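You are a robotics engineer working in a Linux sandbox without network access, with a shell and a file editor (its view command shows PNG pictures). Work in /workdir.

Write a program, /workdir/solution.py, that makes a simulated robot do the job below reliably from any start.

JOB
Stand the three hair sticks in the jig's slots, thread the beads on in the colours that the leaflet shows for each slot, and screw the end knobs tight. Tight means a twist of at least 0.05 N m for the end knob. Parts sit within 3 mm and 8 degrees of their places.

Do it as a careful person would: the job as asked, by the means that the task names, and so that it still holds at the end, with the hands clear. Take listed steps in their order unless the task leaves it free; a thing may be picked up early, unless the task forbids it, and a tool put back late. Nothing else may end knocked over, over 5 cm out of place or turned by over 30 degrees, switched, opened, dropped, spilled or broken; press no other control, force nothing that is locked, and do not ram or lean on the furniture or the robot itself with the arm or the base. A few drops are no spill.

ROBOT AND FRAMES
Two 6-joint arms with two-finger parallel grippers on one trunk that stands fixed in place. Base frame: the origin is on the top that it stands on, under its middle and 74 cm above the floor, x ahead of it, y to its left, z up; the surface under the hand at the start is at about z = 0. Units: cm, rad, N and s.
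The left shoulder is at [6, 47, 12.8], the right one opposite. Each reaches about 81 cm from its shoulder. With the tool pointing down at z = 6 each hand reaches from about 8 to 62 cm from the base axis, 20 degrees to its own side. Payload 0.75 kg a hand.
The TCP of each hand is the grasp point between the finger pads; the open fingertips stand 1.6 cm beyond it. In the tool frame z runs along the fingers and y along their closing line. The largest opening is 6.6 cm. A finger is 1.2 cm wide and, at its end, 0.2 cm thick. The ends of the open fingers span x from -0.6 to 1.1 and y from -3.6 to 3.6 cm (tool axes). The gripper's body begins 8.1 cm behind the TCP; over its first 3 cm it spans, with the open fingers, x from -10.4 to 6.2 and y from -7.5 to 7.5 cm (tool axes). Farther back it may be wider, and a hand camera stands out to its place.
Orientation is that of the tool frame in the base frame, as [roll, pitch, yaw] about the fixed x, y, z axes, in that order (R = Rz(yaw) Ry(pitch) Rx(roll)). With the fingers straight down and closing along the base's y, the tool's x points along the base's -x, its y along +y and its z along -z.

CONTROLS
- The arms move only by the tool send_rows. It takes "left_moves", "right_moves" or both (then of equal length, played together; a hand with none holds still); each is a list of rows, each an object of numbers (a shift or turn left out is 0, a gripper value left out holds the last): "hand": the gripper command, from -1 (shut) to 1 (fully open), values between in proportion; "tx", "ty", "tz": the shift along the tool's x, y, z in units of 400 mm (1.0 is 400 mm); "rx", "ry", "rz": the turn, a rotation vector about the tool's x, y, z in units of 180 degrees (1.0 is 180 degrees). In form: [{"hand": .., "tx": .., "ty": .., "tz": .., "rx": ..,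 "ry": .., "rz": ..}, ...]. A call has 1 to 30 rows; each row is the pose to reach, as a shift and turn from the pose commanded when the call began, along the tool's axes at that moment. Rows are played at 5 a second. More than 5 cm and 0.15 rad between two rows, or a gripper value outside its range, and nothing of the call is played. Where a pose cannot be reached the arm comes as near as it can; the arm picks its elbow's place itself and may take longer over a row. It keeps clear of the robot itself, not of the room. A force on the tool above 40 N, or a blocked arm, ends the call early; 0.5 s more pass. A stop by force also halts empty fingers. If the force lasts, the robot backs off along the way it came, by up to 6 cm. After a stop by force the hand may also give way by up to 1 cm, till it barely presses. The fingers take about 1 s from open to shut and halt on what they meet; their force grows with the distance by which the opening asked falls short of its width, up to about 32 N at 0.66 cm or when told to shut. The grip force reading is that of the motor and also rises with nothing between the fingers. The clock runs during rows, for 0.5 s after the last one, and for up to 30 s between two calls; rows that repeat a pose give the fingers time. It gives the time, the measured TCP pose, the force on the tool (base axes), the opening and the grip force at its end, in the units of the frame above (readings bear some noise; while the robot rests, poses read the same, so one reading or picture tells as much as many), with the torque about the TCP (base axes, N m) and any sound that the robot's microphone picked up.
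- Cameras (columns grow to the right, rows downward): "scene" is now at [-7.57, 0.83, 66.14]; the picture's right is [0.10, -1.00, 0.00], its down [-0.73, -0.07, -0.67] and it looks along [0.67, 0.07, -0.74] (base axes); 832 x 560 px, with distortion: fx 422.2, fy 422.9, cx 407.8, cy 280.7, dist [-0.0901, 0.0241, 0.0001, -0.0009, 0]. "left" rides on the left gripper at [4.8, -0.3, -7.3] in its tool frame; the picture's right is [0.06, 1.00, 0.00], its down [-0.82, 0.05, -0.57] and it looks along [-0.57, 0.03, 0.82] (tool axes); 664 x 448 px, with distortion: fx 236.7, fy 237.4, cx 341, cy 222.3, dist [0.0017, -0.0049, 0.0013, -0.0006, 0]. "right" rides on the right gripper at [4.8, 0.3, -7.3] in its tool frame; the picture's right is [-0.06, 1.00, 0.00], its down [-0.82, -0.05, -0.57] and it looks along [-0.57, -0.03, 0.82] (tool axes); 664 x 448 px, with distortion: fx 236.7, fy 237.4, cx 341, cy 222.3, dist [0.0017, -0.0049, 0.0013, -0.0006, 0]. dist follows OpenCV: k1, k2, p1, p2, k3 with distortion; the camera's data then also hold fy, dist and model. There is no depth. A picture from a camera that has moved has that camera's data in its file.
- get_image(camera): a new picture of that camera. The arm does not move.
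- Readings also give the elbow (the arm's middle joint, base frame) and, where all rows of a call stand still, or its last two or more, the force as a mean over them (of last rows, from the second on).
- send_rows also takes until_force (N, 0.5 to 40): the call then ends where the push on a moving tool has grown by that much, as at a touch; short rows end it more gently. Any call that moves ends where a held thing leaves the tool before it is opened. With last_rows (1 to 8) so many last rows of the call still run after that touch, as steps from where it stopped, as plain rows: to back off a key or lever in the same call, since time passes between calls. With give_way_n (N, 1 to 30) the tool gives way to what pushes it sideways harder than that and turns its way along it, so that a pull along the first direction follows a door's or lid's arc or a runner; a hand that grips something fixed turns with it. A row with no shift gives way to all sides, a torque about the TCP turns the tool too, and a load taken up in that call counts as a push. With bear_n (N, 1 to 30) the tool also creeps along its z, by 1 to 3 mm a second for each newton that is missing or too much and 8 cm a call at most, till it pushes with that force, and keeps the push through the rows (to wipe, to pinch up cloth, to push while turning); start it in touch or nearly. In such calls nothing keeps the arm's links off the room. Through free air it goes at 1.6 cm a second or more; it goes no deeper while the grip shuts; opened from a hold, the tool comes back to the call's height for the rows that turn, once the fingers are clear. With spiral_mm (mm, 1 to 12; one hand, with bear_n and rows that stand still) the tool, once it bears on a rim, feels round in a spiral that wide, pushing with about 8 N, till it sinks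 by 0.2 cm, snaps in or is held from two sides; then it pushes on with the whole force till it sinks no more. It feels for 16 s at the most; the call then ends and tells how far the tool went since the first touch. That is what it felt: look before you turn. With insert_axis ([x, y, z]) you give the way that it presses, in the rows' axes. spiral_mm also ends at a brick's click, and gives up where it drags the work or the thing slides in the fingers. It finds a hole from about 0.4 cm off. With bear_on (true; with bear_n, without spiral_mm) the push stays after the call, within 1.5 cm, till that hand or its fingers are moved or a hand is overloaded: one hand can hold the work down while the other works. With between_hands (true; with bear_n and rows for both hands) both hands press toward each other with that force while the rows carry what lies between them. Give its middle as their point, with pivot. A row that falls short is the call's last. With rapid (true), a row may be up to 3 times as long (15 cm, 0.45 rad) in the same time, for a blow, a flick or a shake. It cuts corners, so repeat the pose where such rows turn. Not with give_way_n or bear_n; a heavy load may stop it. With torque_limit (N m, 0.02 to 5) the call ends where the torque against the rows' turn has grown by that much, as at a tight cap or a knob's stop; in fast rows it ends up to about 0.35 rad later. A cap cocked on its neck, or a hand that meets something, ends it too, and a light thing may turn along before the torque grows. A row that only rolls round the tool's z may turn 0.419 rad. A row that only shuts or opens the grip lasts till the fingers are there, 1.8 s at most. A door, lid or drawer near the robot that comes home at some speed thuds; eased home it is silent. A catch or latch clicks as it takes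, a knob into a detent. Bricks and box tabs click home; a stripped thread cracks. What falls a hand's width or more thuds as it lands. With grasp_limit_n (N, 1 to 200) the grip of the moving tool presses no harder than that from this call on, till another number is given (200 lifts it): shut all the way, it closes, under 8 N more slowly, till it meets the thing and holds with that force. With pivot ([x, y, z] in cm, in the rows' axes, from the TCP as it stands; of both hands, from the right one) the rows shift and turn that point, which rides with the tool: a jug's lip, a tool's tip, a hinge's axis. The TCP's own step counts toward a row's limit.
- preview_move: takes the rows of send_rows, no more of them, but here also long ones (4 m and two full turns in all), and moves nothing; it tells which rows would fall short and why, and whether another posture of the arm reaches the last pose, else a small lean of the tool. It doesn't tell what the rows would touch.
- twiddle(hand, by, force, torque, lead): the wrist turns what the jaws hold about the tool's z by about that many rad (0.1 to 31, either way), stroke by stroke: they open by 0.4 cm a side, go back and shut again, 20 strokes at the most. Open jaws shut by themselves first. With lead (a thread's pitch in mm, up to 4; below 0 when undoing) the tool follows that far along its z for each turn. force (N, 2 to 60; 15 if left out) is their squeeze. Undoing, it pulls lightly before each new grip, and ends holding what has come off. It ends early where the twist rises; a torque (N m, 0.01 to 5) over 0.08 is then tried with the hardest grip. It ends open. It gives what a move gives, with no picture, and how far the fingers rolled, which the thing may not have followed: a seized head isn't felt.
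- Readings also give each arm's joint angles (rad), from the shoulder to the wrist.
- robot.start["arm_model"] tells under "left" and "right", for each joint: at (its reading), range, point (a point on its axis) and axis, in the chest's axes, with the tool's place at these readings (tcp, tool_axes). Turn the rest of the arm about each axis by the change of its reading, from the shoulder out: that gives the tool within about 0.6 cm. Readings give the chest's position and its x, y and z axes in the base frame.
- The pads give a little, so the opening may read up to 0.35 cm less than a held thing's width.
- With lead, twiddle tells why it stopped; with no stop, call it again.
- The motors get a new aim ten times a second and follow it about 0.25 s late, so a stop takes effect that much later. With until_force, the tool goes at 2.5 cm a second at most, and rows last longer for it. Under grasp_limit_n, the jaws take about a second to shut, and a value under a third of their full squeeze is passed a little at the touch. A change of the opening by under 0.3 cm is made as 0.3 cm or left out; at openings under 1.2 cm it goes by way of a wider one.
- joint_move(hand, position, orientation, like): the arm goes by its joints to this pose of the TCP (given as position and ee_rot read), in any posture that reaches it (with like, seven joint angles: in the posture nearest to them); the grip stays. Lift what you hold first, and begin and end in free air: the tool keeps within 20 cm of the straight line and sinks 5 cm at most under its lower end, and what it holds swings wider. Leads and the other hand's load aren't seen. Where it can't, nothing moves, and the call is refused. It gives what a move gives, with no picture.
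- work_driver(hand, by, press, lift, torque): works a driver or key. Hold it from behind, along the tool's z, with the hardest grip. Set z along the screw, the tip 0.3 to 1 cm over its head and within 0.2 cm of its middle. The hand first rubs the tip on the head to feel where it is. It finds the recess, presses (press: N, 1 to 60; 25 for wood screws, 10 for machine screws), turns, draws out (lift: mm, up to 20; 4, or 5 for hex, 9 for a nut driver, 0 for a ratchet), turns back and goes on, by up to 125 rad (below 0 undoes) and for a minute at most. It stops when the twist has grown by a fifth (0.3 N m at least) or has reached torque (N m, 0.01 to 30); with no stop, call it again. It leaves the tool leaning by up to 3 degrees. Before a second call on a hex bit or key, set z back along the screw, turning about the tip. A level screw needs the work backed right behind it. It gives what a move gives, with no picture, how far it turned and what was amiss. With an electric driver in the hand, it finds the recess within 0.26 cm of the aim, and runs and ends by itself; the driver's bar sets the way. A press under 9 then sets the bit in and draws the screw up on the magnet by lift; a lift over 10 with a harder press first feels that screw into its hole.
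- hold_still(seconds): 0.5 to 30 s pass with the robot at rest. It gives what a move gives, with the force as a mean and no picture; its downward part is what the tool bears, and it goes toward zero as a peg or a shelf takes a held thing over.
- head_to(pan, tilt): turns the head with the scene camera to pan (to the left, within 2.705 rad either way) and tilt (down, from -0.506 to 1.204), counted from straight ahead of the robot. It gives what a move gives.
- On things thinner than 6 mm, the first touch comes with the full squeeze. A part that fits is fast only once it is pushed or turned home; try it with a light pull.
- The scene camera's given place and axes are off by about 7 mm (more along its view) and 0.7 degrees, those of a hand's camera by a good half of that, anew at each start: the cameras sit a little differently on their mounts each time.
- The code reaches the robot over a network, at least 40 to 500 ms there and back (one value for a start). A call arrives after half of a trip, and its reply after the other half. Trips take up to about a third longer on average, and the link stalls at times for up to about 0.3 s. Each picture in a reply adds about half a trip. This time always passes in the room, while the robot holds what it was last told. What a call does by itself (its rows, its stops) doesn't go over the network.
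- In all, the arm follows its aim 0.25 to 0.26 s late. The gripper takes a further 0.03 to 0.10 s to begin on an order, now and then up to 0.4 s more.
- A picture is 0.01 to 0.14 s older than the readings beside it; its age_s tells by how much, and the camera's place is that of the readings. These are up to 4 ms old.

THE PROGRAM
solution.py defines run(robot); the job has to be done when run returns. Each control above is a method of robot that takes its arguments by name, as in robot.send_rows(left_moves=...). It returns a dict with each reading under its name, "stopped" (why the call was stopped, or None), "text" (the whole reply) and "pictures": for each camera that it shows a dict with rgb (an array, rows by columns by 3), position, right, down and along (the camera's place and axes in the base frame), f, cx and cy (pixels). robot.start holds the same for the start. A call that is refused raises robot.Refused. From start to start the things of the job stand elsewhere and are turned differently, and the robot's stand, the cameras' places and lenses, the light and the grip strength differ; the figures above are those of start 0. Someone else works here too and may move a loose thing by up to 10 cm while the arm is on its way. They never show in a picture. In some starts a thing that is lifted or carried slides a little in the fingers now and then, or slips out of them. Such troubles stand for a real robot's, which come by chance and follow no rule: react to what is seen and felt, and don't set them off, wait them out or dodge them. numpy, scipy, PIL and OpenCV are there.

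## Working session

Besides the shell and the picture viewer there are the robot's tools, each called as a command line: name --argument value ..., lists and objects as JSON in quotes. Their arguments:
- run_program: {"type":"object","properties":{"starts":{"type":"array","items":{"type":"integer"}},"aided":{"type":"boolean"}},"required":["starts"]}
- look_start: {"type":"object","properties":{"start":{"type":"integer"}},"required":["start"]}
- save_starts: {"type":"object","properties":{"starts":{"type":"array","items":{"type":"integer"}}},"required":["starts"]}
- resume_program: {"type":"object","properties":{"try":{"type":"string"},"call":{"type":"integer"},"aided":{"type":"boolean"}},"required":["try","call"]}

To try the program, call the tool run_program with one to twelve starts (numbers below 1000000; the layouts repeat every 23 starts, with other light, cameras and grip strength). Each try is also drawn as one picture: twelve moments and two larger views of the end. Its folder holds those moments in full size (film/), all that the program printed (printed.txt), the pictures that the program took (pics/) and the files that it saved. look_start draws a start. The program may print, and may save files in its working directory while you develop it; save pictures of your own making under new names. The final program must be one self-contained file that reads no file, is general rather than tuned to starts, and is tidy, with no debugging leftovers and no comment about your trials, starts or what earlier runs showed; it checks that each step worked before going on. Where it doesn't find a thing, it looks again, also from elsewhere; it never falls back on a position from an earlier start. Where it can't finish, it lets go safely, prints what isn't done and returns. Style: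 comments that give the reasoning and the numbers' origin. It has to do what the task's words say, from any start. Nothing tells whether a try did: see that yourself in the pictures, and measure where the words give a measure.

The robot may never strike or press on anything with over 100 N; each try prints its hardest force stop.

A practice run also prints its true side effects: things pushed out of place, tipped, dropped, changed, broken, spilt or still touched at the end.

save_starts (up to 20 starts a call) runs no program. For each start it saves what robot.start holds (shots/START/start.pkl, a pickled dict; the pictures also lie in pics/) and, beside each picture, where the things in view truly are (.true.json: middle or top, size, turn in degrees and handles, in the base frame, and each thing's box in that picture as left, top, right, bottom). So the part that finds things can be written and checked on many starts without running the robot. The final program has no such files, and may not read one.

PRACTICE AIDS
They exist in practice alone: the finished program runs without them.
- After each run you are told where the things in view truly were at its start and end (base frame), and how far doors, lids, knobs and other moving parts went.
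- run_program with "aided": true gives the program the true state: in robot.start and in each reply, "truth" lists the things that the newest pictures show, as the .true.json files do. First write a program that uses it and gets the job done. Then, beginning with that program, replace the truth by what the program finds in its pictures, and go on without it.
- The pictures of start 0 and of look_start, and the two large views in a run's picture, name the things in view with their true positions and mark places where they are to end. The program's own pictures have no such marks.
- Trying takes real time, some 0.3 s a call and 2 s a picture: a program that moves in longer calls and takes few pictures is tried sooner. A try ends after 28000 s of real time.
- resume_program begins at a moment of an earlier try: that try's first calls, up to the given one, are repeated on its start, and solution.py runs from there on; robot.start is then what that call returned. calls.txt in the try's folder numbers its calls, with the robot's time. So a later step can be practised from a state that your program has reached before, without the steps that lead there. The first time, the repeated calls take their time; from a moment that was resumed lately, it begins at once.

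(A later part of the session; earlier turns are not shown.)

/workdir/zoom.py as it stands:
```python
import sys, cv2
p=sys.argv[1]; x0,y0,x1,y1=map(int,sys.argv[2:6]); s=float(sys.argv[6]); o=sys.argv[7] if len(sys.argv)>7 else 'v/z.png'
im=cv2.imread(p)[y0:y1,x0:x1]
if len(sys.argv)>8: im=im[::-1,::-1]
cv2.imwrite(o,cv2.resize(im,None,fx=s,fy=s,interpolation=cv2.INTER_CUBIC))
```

run_program --starts '[0]' --aided true

```text
start 0: the program ran to its end; ended at 88 s after 96 calls; force stops 0; side effects: none; picture: runs/003_start0/film.png
truly, at the start (base frame, cm): hair stick middle [29.3, 40.2, 8.6], turned -66.0 degrees; green bead middle [36.2, 2.2, 0.6], turned 155.0 degrees; white bead middle [45.8, 31.3, 0.6], turned -161.0 degrees; pink bead middle [44.6, -0.5, 0.6], turned -46.0 degrees; white bead middle [45.9, 35.8, 0.6], turned 124.0 degrees; hair stick middle [33.8, 40.5, 8.6], turned -131.0 degrees; blue bead middle [25.3, 8.1, 0.6], turned -64.0 degrees; yellow bead middle [39.9, -8.3, 0.6], turned -71.0 degrees; blue bead middle [32.2, 32.1, 0.6], turned 19.0 degrees; white bead middle [48.4, -10.3, 0.6], turned -110.0 degrees; hair stick middle [38.8, 40.6, 8.6], turned -21.0 degrees; pink bead middle [44.8, 40.0, 0.6], turned 142.0 degrees; green bead middle [40.5, 14.0, 0.6], turned -53.0 degrees; yellow bead middle [41.8, 9.2, 0.6], turned 57.0 degrees; pink bead middle [28.4, -2.7, 0.6], turned -164.0 degrees; end knob middle [31.8, -1.7, 0.7], turned -160.0 degrees
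truly, at the end (base frame, cm): hair stick middle [29.3, 40.2, 8.6], turned -66.0 degrees; green bead middle [36.2, 2.2, 0.6], turned 155.0 degrees; white bead middle [45.8, 31.3, 0.6], turned -161.0 degrees; pink bead middle [44.6, -0.5, 0.6], turned -46.0 degrees; white bead middle [45.9, 35.8, 0.6], turned 124.0 degrees; hair stick middle [33.8, 40.5, 8.6], turned -131.0 degrees; blue bead middle [25.3, 8.1, 0.6], turned -64.0 degrees; yellow bead middle [39.9, -8.3, 0.6], turned -71.0 degrees; blue bead middle [32.2, 32.1, 0.6], turned 19.0 degrees; white bead middle [48.4, -10.3, 0.6], turned -110.0 degrees; pink bead middle [44.8, 40.0, 0.6], turned 142.0 degrees; green bead middle [40.5, 14.0, 0.6], turned -53.0 degrees; yellow bead middle [41.8, 9.2, 0.6], turned 57.0 degrees; pink bead middle [28.4, -2.7, 0.6], turned -164.0 degrees; end knob middle [31.8, -1.7, 0.7], turned -160.0 degrees; end knob middle [38.6, -1.8, 0.7], turned -59.0 degrees
 0.491 -0.402 -0.319] [ 0.815  0.199  1.623 -0.01   1.323  0.812] [1.5, -2.1, 1.6] 69.5
2 [34.  17.5 13.4] [ 0.1   0.06 -0.  ] [ 0.606 -0.288 -0.319] [ 0.815  0.199  1.63  -0.01   1.316  0.812] [2.7, -0.8, 1.0] 70.4
2 [34.  17.5 13.2] [0.15 0.01 0.15] [ 0.376 -0.459 -0.319] [ 0.815  0.199  1.632 -0.01   1.311  0.812] [0.8, -1.2, 1.4] 71.2
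2 [34.  17.5 13. ] [0.13 0.   0.14] [ 0.376 -0.459 -0.319] [ 0.815  0.199  1.639 -0.01   1.304  0.812] [1.4, -0.9, 1.2] 72.1
2 [34.  17.5 12.8] [0.13 0.01 0.22] [ 0.319 -0.574 -0.319] [ 0.813  0.201  1.642 -0.01   1.297  0.812] [2.2, -1.2, 1.8] 72.9
2 [34.  17.5 13. ] [ 0.12  0.02 -0.  ] [ 0.319 -0.574 -0.319] [ 0.813  0.201  1.642 -0.01   1.297  0.812] [0.3, -0.4, 0.2] 73.8
2 [34.  17.5 13.2] [ 0.08  0.11 -0.2 ] [ 0.491 -0.402 -0.261] [ 0.813  0.201  1.642 -0.01   1.302  0.812] [-2.8, 1.2, -1.8] 74.6
2 [34.  17.5 13.4] [-0.01  0.17 -0.41] [ 0.779 -0.116 -0.262] [ 0.813  0.201  1.642 -0.01   1.309  0.812] [-1.8, 2.0, -0.8] 75.5
2 [34.  17.5 13.6] [-0.06  0.25 -0.55] [ 1.008  0.112 -0.264] [ 0.813  0.201  1.639 -0.01   1.316  0.812] [-2.0, 1.9, -2.1] 76.3
2 [34.  17.5 13.8] [-0.11  0.3  -0.72] [ 1.123  0.226 -0.323] [ 0.813  0.201  1.639 -0.01   1.319  0.812] [-1.8, 2.5, -2.6] 77.2
2 [34.  17.5 14. ] [-0.07  0.26 -0.69] [ 1.123  0.227 -0.208] [ 0.813  0.201  1.632 -0.01   1.328  0.812] [-1.9, 1.8, -2.5] 78.0
go [33.  40.4 26. ] [33.1, 40.28, 26.1] [3.136, -0.007, -3.142] [4.5, -1.3, 2.3] 1.4 []
go [33.8 40.4 20. ] [33.77, 40.25, 20.7] [3.14, 0.009, 3.14] [-0.2, -0.6, 2.2] 3.1 []
go [33.8 40.4 20. ] [33.83, 40.27, 20.16] [3.133, -0.002, 1.576] [1.7, -0.8, -0.3] 6.6 []
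go [33.8 38.  21. ] [33.6, 38.06, 20.78] [3.136, -0.002, 3.138] [-2.3, 1.1, -2.1] 10.0 []
go [34.  17.5 21. ] [34.13, 17.72, 20.56] [3.131, 0.002, 3.136] [-3.6, 3.2, -2.0] 12.3 []
go [34.  17.5 12. ] [34.25, 17.32, 12.1] [3.14, 0.011, 3.138] [0.3, -0.8, 2.2] 13.9 []
go [34.  17.5  8. ] [34.19, 17.4, 8.2] [3.14, 0.011, 3.136] [1.0, -0.5, 2.9] 15.4 []
go [34.  17.5 14. ] [33.92, 17.7, 12.85] [3.114, -0.014, 3.138] [0.4, 0.3, -3.5] 17.1 []
go [33.  0. 12.] [32.9, 0.31, 11.41] [3.128, -0.007, 2.342] [-4.5, 8.0, -2.1] 80.1 []
go [32. -1.  5.] [32.25, -0.77, 5.12] [3.131, 0.003, 2.341] [1.0, -1.4, 1.9] 81.8 []
go [32. -1. 15.] [32.16, -0.66, 14.18] [3.124, -0.016, 2.344] [-2.9, 6.1, -2.9] 83.7 []
go [35. 17. 22.] [35.07, 16.84, 21.54] [3.117, 0.897, 3.121] [2.4, -3.6, -0.5] 86.3 []
go [40. 17. 16.] [39.99, 17.03, 16.51] [3.14, 0.908, -3.14] [0.1, -1.5, 1.6] 88.0 []
```

```bash
cd /workdir; ls runs/003_start0 runs/003_start0/pics; head -120 runs/003_start0/printed.txt | cut -c1-200
```

```text
runs/003_start0:
calls.txt
film
film.png
log.pkl
pics
printed.txt
solution.py

runs/003_start0/pics:
000_left.json
000_left.png
000_right.json
000_right.png
000_scene.json
000_scene.png
002_left.json
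002_left.png
004_left.json
004_left.png
007_left.json
007_left.png
011_left.json
011_left.png
013_left.json
013_left.png
015_left.json
015_left.png
016_scene.json
016_scene.png
103_left.json
103_left.png
105_left.json
105_left.png
109_left.json
109_left.png
111_left.json
111_left.png
time_s: 1.4
left_position: [33.1, 40.28, 26.1]
left_ee_rot: [3.136, -0.007, -3.142]
left_force: [4.5, -1.3, 2.3]
left_ft_torque: [0.06, 0.11, 0.02]
left_gripper_width: 6.59
left_grasp_force: 0.1
left_joint angles: [0.246, -0.255, 0.0, 1.733, -0.003, 1.672, 0.244]
left_elbow: [4.3, 47.41, 43.31]
right_position: [39.53, -47.03, 20.31]
right_ee_rot: [-3.14, -0.014, -3.138]
right_force: [-0.1, -0.4, 0.9]
right_ft_torque: [-0.02, 0.07, 0.02]
right_gripper_width: 6.59
right_grasp_force: 0.1
right_joint angles: [0.0, -0.066, 0.0, 1.731, -0.002, 1.491, -0.003]
right_elbow: [10.0, -46.99, 43.11]
left joints allow a turn about the tool's z of: [3.316, -2.793]
chest position: [0.02, -0.0, 12.8]
chest axes: [[1.0, 0.0, 0.0], [0.0, 1.0, 0.0], [0.0, 0.0, 1.0]]
head pan, tilt: [0.098, 0.831]
dict_keys(['stopped', 'text', 'time_s', 'left_position', 'left_ee_rot', 'left_force', 'left_ft_torque', 'left_gripper_width', 'left_grasp_force', 'left_joint angles', 'left_elbow', 'right_position', '
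taken dict_keys(['stopped', 'text', 'taken', 'truth', 'pictures'])
0 [34.2 17.5 14. ] [-0.14  0.06 -0.88] [ 1.296  0.513 -0.269] [ 0.815  0.213  1.62  -0.01   1.332  0.812] [-1.4, 0.5, -2.9] 18.0
0 [34.4 17.5 14. ] [-0.17  0.11 -0.79] [ 1.181  0.398 -0.325] [ 0.81   0.213  1.618 -0.01   1.332  0.808] [-2.1, 1.6, -3.4] 18.8
0 [34.6 17.5 14. ] [-0.21  0.21 -0.71] [ 1.123  0.284 -0.209] [ 0.806  0.213  1.614 -0.01   1.332  0.803] [-1.3, 1.9, -2.1] 19.7
0 [34.8 17.5 14. ] [-0.22  0.11 -0.45] [ 0.894  0.113 -0.207] [ 0.805  0.213  1.606 -0.01   1.337  0.801] [-2.4, 2.2, -0.9] 20.5
0 [35.  17.5 14. ] [-0.16  0.17 -0.31] [ 0.721 -0.116 -0.205] [ 0.799  0.213  1.6   -0.01   1.337  0.796] [-3.7, 3.7, -1.9] 21.4
0 [35.2 17.5 14. ] [-0.13  0.1  -0.21] [ 0.606 -0.231 -0.262] [ 0.796  0.218  1.59  -0.01   1.339  0.792] [-2.6, 3.6, -1.4] 22.2
0 [35.  17.5 14. ] [ 0.08  0.09 -0.21] [ 0.606 -0.231 -0.262] [ 0.796  0.218  1.59  -0.01   1.34   0.792] [-1.2, 1.2, -1.4] 23.1
0 [34.8 17.5 14. ] [ 0.28  0.08 -0.2 ] [ 0.607 -0.23  -0.205] [ 0.796  0.218  1.59  -0.01   1.34   0.794] [-0.1, 0.0, -0.4] 23.9
0 [34.6 17.5 14. ] [ 0.29  0.01 -0.31] [ 0.721 -0.116 -0.205] [ 0.801  0.218  1.593 -0.01   1.339  0.798] [2.4, -3.2, 1.8] 24.7
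0 [34.4 17.5 14. ] [ 0.34 -0.03 -0.39] [ 0.779 -0.001 -0.206] [ 0.803  0.218  1.597 -0.01   1.339  0.801] [3.0, -3.2, 1.4] 25.6
0 [34.2 17.5 14. ] [ 0.29 -0.05 -0.57] [ 1.066  0.17  -0.207] [ 0.808  0.218  1.602 -0.01   1.337  0.806] [4.3, -4.6, 0.5] 26.4
0 [34.  17.5 14. ] [ 0.26  0.02 -0.69] [ 1.18   0.284 -0.209] [ 0.812  0.213  1.613 -0.01   1.333  0.81 ] [4.0, -3.8, 1.2] 27.3
0 [33.8 17.5 14. ] [ 0.22  0.04 -0.71] [ 1.18   0.284 -0.209] [ 0.815  0.208  1.62  -0.01   1.332  0.813] [3.5, -5.1, 0.6] 28.1
0 [33.6 17.5 14. ] [ 0.29  0.15 -0.66] [ 1.18   0.284 -0.209] [ 0.817  0.202  1.627 -0.01   1.332  0.815] [3.6, -4.6, 1.0] 29.0
0 [33.4 17.5 14. ] [ 0.34  0.12 -0.58] [ 1.066  0.17  -0.207] [ 0.819  0.199  1.63  -0.01   1.332  0.817] [4.5, -4.2, 0.5] 29.8
0 [33.2 17.5 14. ] [ 0.38  0.12 -0.62] [ 1.18   0.284 -0.209] [ 0.822  0.197  1.635 -0.01   1.33   0.82 ] [4.8, -4.3, 0.3] 30.7
0 [33.  17.5 14. ] [ 0.21  0.05 -0.54] [ 1.18   0.284 -0.209] [ 0.829  0.188  1.642 -0.01   1.33   0.827] [4.1, -4.1, 0.3] 31.5
0 [32.8 17.5 14. ] [ 0.24  0.06 -0.67] [ 1.18   0.284 -0.209] [ 0.833  0.187  1.649 -0.01   1.325  0.831] [4.8, -5.5, 0.3] 32.4
0 [33.  17.5 14. ] [ 0.04  0.07 -0.67] [ 1.181  0.283 -0.323] [ 0.833  0.187  1.651 -0.01   1.325  0.831] [3.3, -3.6, 0.8] 33.2
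0 [33.2 17.5 14. ] [-0.15  0.09 -0.67] [ 1.181  0.283 -0.323] [ 0.833  0.185  1.651 -0.01   1.325  0.829] [1.5, -1.5, -0.4] 34.0
0 [33.4 17.5 14. ] [-0.18  0.22 -0.65] [ 1.181  0.283 -0.323] [ 0.827  0.185  1.651 -0.01   1.325  0.824] [-1.8, 0.7, -1.5] 34.9
0 [33.6 17.5 14. ] [-0.2   0.21 -0.44] [ 1.008  0.112 -0.321] [ 0.824  0.185  1.644 -0.01   1.328  0.822] [-1.9, 1.8, -2.5] 35.7
0 [33.8 17.5 14. ] [-0.16  0.19 -0.18] [ 0.779 -0.116 -0.262] [ 0.82   0.185  1.635 -0.01   1.33   0.817] [-2.8, 2.9, -1.0] 36.6
0 [34.  17.5 14. ] [-0.06  0.24 -0.14] [ 0.721 -0.23  -0.204] [ 0.813  0.188  1.628 -0.01   1.33   0.812] [-4.3, 3.5, -0.9] 37.4
1 [34.  17.7 14. ] [-0.03  0.02 -0.12] [ 0.606 -0.231 -0.319] [ 0.813  0.19   1.627 -0.01   1.332  0.81 ] [-1.2, 0.6, 0.4] 38.3
1 [34.  17.9 14. ] [ 0.12 -0.04 -0.14] [ 0.607 -0.23  -0.205] [ 0.808  0.19   1.627 -0.01   1.332  0.806] [2.1, -0.6, 0.6] 39.1
1 [34.  18.1 14. ] [ 0.1  -0.1  -0.32] [ 0.779 -0.116 -0.205] [ 0.806  0.19   1.634 -0.01   1.328  0.805] [3.5, -2.7, 1.3] 40.0
1 [34.  18.3 14. ] [ 0.1   0.   -0.54] [ 1.123  0.226 -0.323] [ 0.801  0.188  1.642 -0.01   1.326  0.798] [3.8, -4.4, 0.5] 40.8
1 [34.  18.5 14. ] [ 0.06 -0.05 -0.67] [ 1.181  0.283 -0.323] [ 0.799  0.188  1.648 -0.01   1.325  0.796] [4.1, -4.8, 0.1] 41.6
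1 [34.  18.7 14. ] [ 0.12 -0.07 -0.68] [ 1.181  0.283 -0.323] [ 0.796  0.185  1.653 -0.01   1.323  0.792] [5.3, -5.2, -0.4] 42.5
1 [34.  18.5 14. ] [ 0.11  0.14 -0.68] [ 1.181  0.283 -0.323] [ 0.796  0.185  1.653 -0.01   1.323  0.792] [1.8, -0.9, -1.2] 43.3
1 [34.  18.3 14. ] [-0.03  0.25 -0.66] [ 1.18   0.284 -0.209] [ 0.799  0.185  1.653 -0.01   1.323  0.796] [0.1, -0.1, -1.2] 44.2
1 [34.  18.1 14. ] [-0.08  0.34 -0.66] [ 1.18   0.284 -0.209] [ 0.803  0.185  1.653 -0.01   1.323  0.799] [-1.7, 2.1, -1.2] 45.0
1 [34.  17.9 14. ] [-0.03  0.3  -0.41] [ 0.893 -0.002 -0.206] [ 0.806  0.185  1.644 -0.01   1.325  0.805] [-2.5, 3.3, -1.3] 45.9
1 [34.  17.7 14. ] [-0.05  0.35 -0.23] [ 0.836 -0.116 -0.205] [ 0.808  0.185  1.639 -0.01   1.328  0.806] [-3.5, 2.6, -1.3] 46.7
1 [34.  17.5 14. ] [-0.05  0.41 -0.19] [ 0.721 -0.23  -0.204] [ 0.812  0.185  1.635 -0.01   1.328  0.81 ] [-3.3, 4.5, -2.6] 47.5
1 [34.  17.3 14. ] [-0.09  0.32 -0.19] [ 0.721 -0.23  -0.204] [ 0.817  0.192  1.627 -0.01   1.33   0.813] [-2.5, 2.3, -1.6] 48.4
1 [34.  17.1 14. ] [ 0.01  0.31 -0.2 ] [ 0.606 -0.345 -0.204] [ 0.819  0.197  1.618 -0.01   1.332  0.815] [-2.7, 3.8, -1.7] 49.2
1 [34.  16.9 14. ] [ 0.08  0.33 -0.14] [ 0.606 -0.345 -0.204] [ 0.82   0.204  1.607 -0.01   1.337  0.819] [-3.7, 4.9, -0.8] 50.1
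1 [34.  16.7 14. ] [ 0.    0.36 -0.19] [ 0.721 -0.23  -0.204] [ 0.824  0.208  1.606 -0.01   1.337  0.822] [-3.3, 3.9, -0.6] 50.9
1 [34.  16.5 14. ] [-0.02  0.29 -0.22] [ 0.721 -0.23  -0.204] [ 0.829  0.213  1.597 -0.01   1.339  0.826] [-3.3, 3.9, -1.3] 51.8
1 [34.  16.3 14. ] [ 0.03  0.32 -0.15] [ 0.721 -0.23  -0.204] [ 0.831  0.218  1.588 -0.01   1.342  0.829] [-3.3, 4.7, -2.0] 52.6
1 [34.  16.5 14. ] [ 0.04  0.11 -0.14] [ 0.721 -0.23  -0.204] [ 0.831  0.218  1.588 -0.01   1.342  0.829] [1.2, -0.9, 1.1] 53.5
1 [34.  16.7 14. ] [ 0.04 -0.08 -0.15] [ 0.721 -0.231 -0.319] [ 0.831  0.218  1.588 -0.01   1.342  0.827] [0.6, -1.9, 0.6] 54.3
1 [34.  16.9 14. ] [ 0.08 -0.14 -0.28] [ 0.778 -0.174 -0.319] [ 0.827  0.218  1.593 -0.01   1.339  0.824] [2.4, -2.8, 1.2] 55.1
1 [34.  17.1 14. ] [ 0.15 -0.15 -0.43] [ 0.893 -0.117 -0.32 ] [ 0.824  0.218  1.597 -0.01   1.337  0.82 ] [1.9, -3.7, 0.8] 56.0
1 [34.  17.3 14. ] [ 0.23 -0.07 -0.6 ] [ 1.123  0.17  -0.208] [ 0.817  0.218  1.604 -0.01   1.337  0.815] [3.0, -4.2, 0.9] 56.9
1 [34.  17.5 14. ] [ 0.21 -0.1  -0.67] [ 1.181  0.283 -0.323] [ 0.815  0.215  1.609 -0.01   1.335  0.812] [5.1, -4.5, -0.4] 57.7
2 [34.  17.5 14.2] [ 0.18 -0.07 -0.82] [ 1.181  0.283 -0.323] [ 0.815  0.215  1.611 -0.01   1.337  0.812] [2.7, -2.7, -1.5] 58.6
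2 [34.  17.5 14.4] [ 0.08  0.04 -0.97] [ 1.525  0.57  -0.213] [ 0.815  0.213  1.609 -0.01   1.346  0.812] [1.0, -1.7, -1.8] 59.4
2 [34.  17.5 14.6] [-0.03  0.15 -1.07] [ 1.697  0.684 -0.216] [ 0.815  0.211  1.609 -0.01   1.351  0.812] [0.4, -1.1, -2.9] 60.2
2 [34.  17.5 14.8] [-0.07  0.17 -1.05] [ 1.697  0.684 -0.216] [ 0.815  0.206  1.609 -0.01   1.358  0.812] [-0.3, 0.0, -2.6] 61.1
2 [34.  17.5 15. ] [-0.1   0.21 -1.08] [ 1.583  0.683 -0.33 ] [ 0.815  0.202  1.607 -0.01   1.361  0.812] [0.0, -0.3, -3.6] 62.0
2 [34.  17.5 15.2] [-0.08  0.22 -1.13] [ 1.583  0.683 -0.33 ] [ 0.815  0.202  1.602 -0.01   1.365  0.812] [-0.1, -0.6, -2.2] 62.8
2 [34.  17.5 15. ] [-0.06  0.2  -0.88] [ 1.525  0.626 -0.329] [ 0.815  0.201  1.602 -0.01   1.365  0.812] [2.3, -2.2, -0.5] 63.6
2 [34.  17.5 14.8] [ 0.02  0.13 -0.67] [ 1.353  0.397 -0.325] [ 0.815  0.201  1.602 -0.01   1.36   0.812] [3.2, -3.9, 0.1] 64.5
2 [34.  17.5 14.6] [ 0.08  0.06 -0.47] [ 1.066  0.226 -0.323] [ 0.815  0.201  1.602 -0.01   1.354  0.812] [2.3, -3.4, 0.8] 65.3
2 [34.  17.5 14.4] [ 0.12 -0.01 -0.25] [ 0.893 -0.002 -0.32 ] [ 0.815  0.201  1.604 -0.01   1.349  0.812] [2.4, -3.5, 0.8] 66.2
2 [34.  17.5 14.2] [ 0.14  0.   -0.24] [ 0.778 -0.117 -0.32 ] [ 0.815  0.201  1.609 -0.01   1.34   0.812] [2.6, -3.6, 1.3] 67.0
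2 [34.  17.5 14. ] [ 0.13 -0.01 -0.17] [ 0.721 -0.231 -0.319] [ 0.815  0.201  1.614 -0.01   1.335  0.812] [3.3, -2.5, 1.1] 67.9
2 [34.  17.5 13.8] [ 0.14 -0.02 -0.07] [ 0.606 -0.288 -0.319] [ 0.815  0.199  1.618 -0.01   1.33   0.812] [1.7, -2.4, 1.2] 68.7
2 [34.  17.5 13.6] [ 0.14 -0.02 -0.01] [ 0.491 -0.402 -0.319] [ 0.815  0.199  1.623 -0.01   1.323  0.812] [1.5, -2.1, 1.6] 69.5
2 [34.  17.5 13.4] [ 0.1   0.06 -0.  ] [ 0.606 -0.288 -0.319] [ 0.815  0.199  1.63  -0.01   1.316  0.812] [2.7, -0.8, 1.0] 70.4
2 [34.  17.5 13.2] [0.15 0.01 0.15] [ 0.376 -0.459 -0.319] [ 0.815  0.199  1.632 -0.01   1.311  0.812] [0.8, -1.2, 1.4] 71.2
2 [34.  17.5 13. ] [0.13 0.   0.14] [ 0.376 -0.459 -0.319] [ 0.815  0.199  1.639 -0.01   1.304  0.812] [1.4, -0.9, 1.2] 72.1
2 [34.  17.5 12.8] [0.13 0.01 0.22] [ 0.319 -0.574 -0.319] [ 0.813  0.201  1.642 -0.01   1.297  0.812] [2.2, -1.2, 1.8] 72.9
2 [34.  17.5 13. ] [ 0.12  0.02 -0.  ] [ 0.319 -0.574 -0.319] [ 0.813  0.201  1.642 -0.01   1.297  0.812] [0.3, -0.4, 0.2] 73.8
2 [34.  17.5 13.2] [ 0.08  0.11 -0.2 ] [ 0.491 -0.402 -0.261] [ 0.813  0.201  1.642 -0.01   1.302  0.812] [-2.8, 1.2, -1.8] 74.6
2 [34.  17.5 13.4] [-0.01  0.17 -0.41] [ 0.779 -0.116 -0.262] [ 0.813  0.201  1.642 -0.01   1.309  0.812] [-1.8, 2.0, -0.8] 75.5
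2 [34.  17.5 13.6] [-0.06  0.25 -0.55] [ 1.008  0.112 -0.264] [ 0.813  0.201  1.639 -0.01   1.316  0.812] [-2.0, 1.9, -2.1] 76.3
2 [34.  17.5 13.8] [-0.11  0.3  -0.72] [ 1.123  0.226 -0.323] [ 0.813  0.201  1.639 -0.01   1.319  0.812] [-1.8, 2.5, -2.6] 77.2
2 [34.  17.5 14. ] [-0.07  0.26 -0.69] [ 1.123  0.227 -0.208] [ 0.813  0.201  1.632 -0.01   1.328  0.812] [-1.9, 1.8, -2.5] 78.0
go [33.  40.4 26. ] [33.1, 40.28, 26.1] [3.136, -0.007, -3.142] [4.5, -1.3, 2.3] 1.4 []
go [33.8 40.4 20. ] [33.77, 40.25, 20.7] [3.14, 0.009, 3.14] [-0.2, -0.6, 2.2] 3.1 []
go [33.8 40.4 20. ] [33.83, 40.27, 20.16] [3.133, -0.002, 1.576] [1.7, -0.8, -0.3] 6.6 []
go [33.8 38.  21. ] [33.6, 38.06, 20.78] [3.136, -0.002, 3.138] [-2.3, 1.1, -2.1] 10.0 []
go [34.  17.5 21. ] [34.13, 17.72, 20.56] [3.131, 0.002, 3.136] [-3.6, 3.2, -2.0] 12.3 []
go [34.  17.5 12. ] [34.25, 17.32, 12.1] [3.14, 0.011, 3.138] [0.3, -0.8, 2.2] 13.9 []
go [34.  17.5  8. ] [34.19, 17.4, 8.2] [3.14, 0.011, 3.136] [1.0, -0.5, 2.9] 15.4 []
go [34.  17.5 14. ] [33.92, 17.7, 12.85] [3.114, -0.014, 3.138] [0.4, 0.3, -3.5] 17.1 []
go [33.  0. 12.] [32.9, 0.31, 11.41] [3.128, -0.007, 2.342] [-4.5, 8.0, -2.1] 80.1 []
go [32. -1.  5.] [32.25, -0.77, 5.12] [3.131, 0.003, 2.341] [1.0, -1.4, 1.9] 81.8 []
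go [32. -1. 15.] [32.16, -0.66, 14.18] [3.124, -0.016, 2.344] [-2.9, 6.1, -2.9] 83.7 []
go [35. 17. 22.] [35.07, 16.84, 21.54] [3.117, 0.897, 3.121] [2.4, -3.6, -0.5] 86.3 []
go [40. 17. 16.] [39.99, 17.03, 16.51] [3.14, 0.908, -3.14] [0.1, -1.5, 1.6] 88.0 []
```

```bash
cd /workdir; cat > mont.py <<'E'
import sys, cv2, numpy as np
# mont.py out cols scale [crop x0,y0,x1,y1|-] files...
o=sys.argv[1]; c=int(sys.argv[2]); s=float(sys.argv[3]); cr=sys.argv[4]; fs=sys.argv[5:]
ims=[]
for f in fs:
    im=cv2.imread(f)
    if cr!='-':
        x0,y0,x1,y1=map(int,cr.split(',')); im=im[y0:y1,x0:x1]
    im=cv2.resize(im,None,fx=s,fy=s,interpolation=cv2.INTER_CUBIC if s>1 else cv2.INTER_AREA)
    cv2.putText(im,f.split('/')[-1][:-4],(3,14),0,.5,(0,255,0),1)
    ims.append(im)
h=max(i.shape[0] for i in ims); w=max(i.shape[1] for i in ims)
ims=[np.pad(i,((0,h-i.shape[0]),(0,w-i.shape[1]),(0,0))) for i in ims]
while len(ims)%c: ims.append(np.zeros_like(ims[0]))
cv2.imwrite(o,np.vstack([np.hstack(ims[k:k+c]) for k in range(0,len(ims),c)]))
E
P=runs/003_start0/pics; python3 mont.py v/a.png 2 1.2 - $P/002_left.png $P/004_left.png $P/007_left.png $P/011_left.png;  python3 mont.py v/b.png 2 1.2 - $P/013_left.png $P/015_left.png $P/103_left.png $P/105_left.png $P/109_left.png $P/111_left.png
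```

```text
(no output)
```

View /workdir/v/a.png

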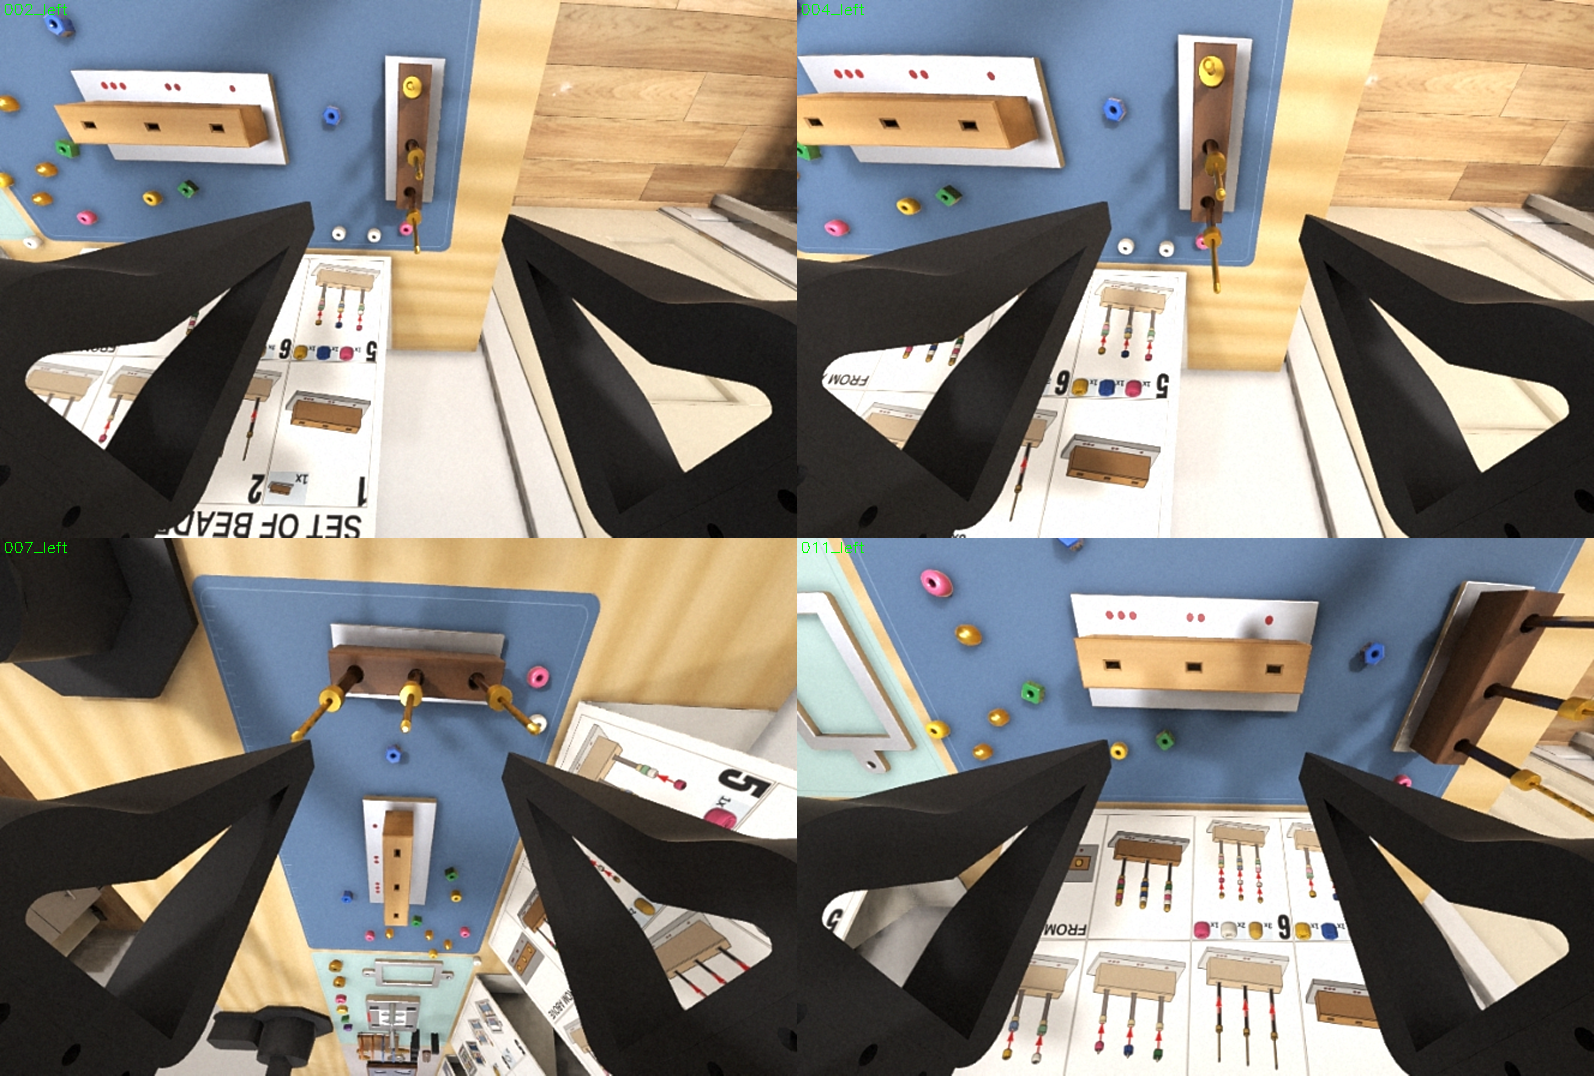

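View /workdir/v/b.png

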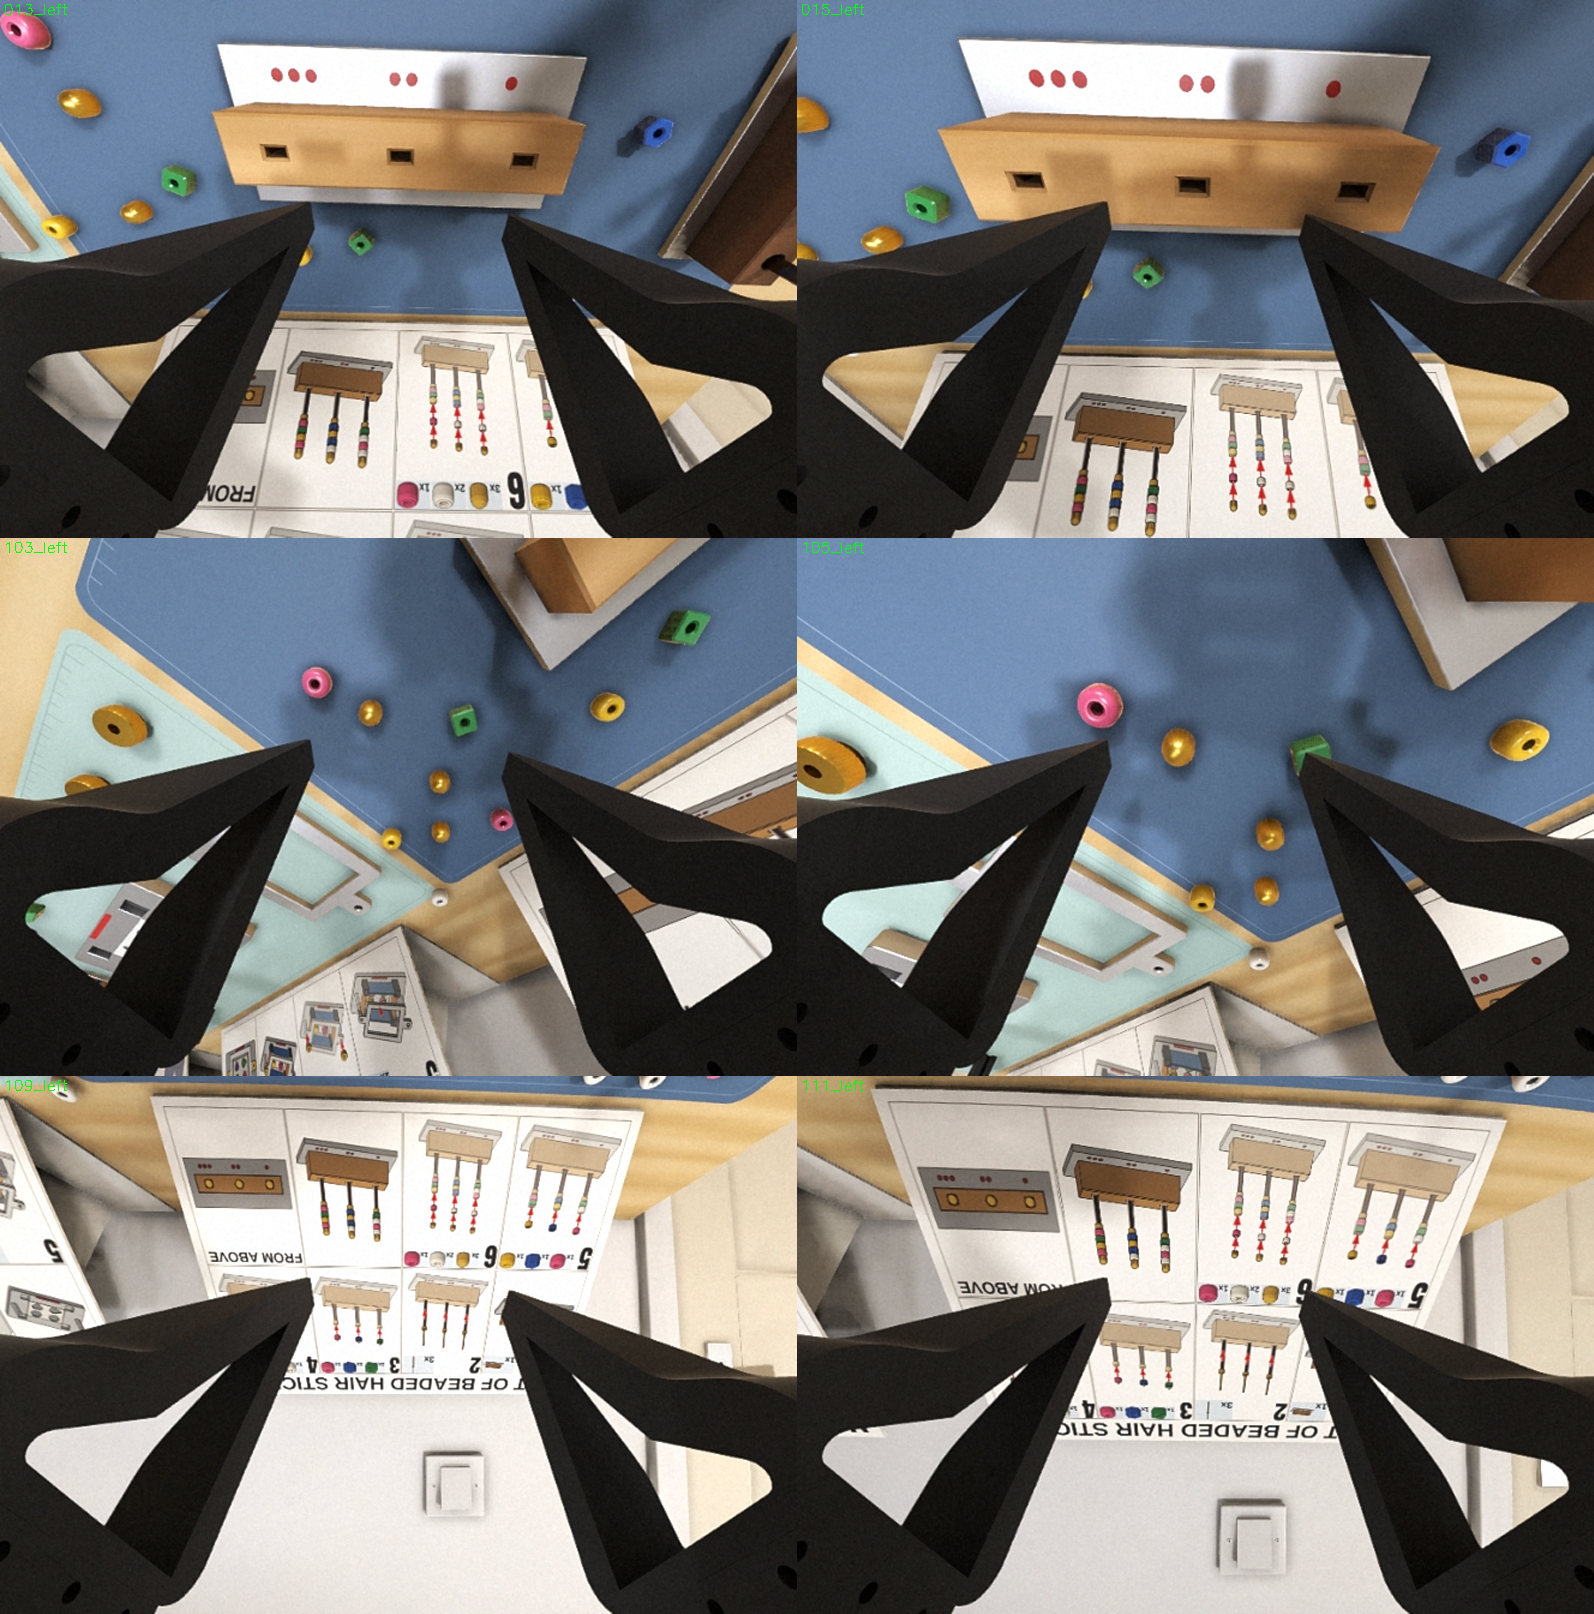

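View /workdir/runs/003_start0/film.png

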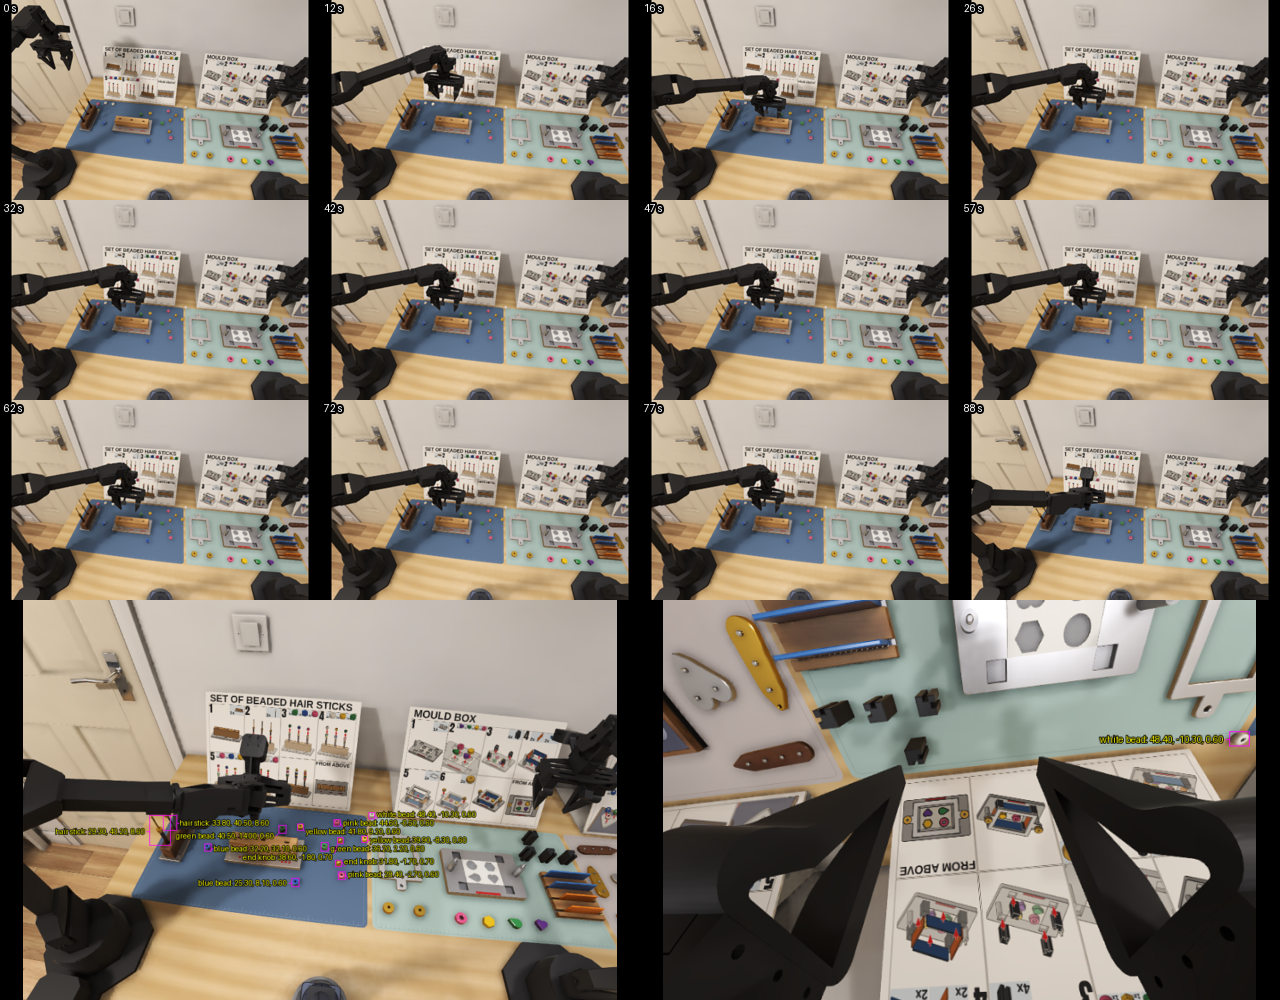

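```bash
cd /workdir; P=runs/003_start0/pics; python3 zoom.py $P/007_left.png 230 60 470 190 5 v/z1.png; python3 zoom.py $P/015_left.png 160 40 500 190 4 v/z2.png;  python3 zoom.py $P/015_left.png 200 310 500 448 4 v/z3.png f; python3 zoom.py $P/105_left.png 220 100 480 320 4 v/z4.png; python3 mont.py v/a.png 1 1 - v/z1.png v/z2.png;  python3 mont.py v/b.png 1 1 - v/z3.png v/z4.png
```

```text
(no output)
```

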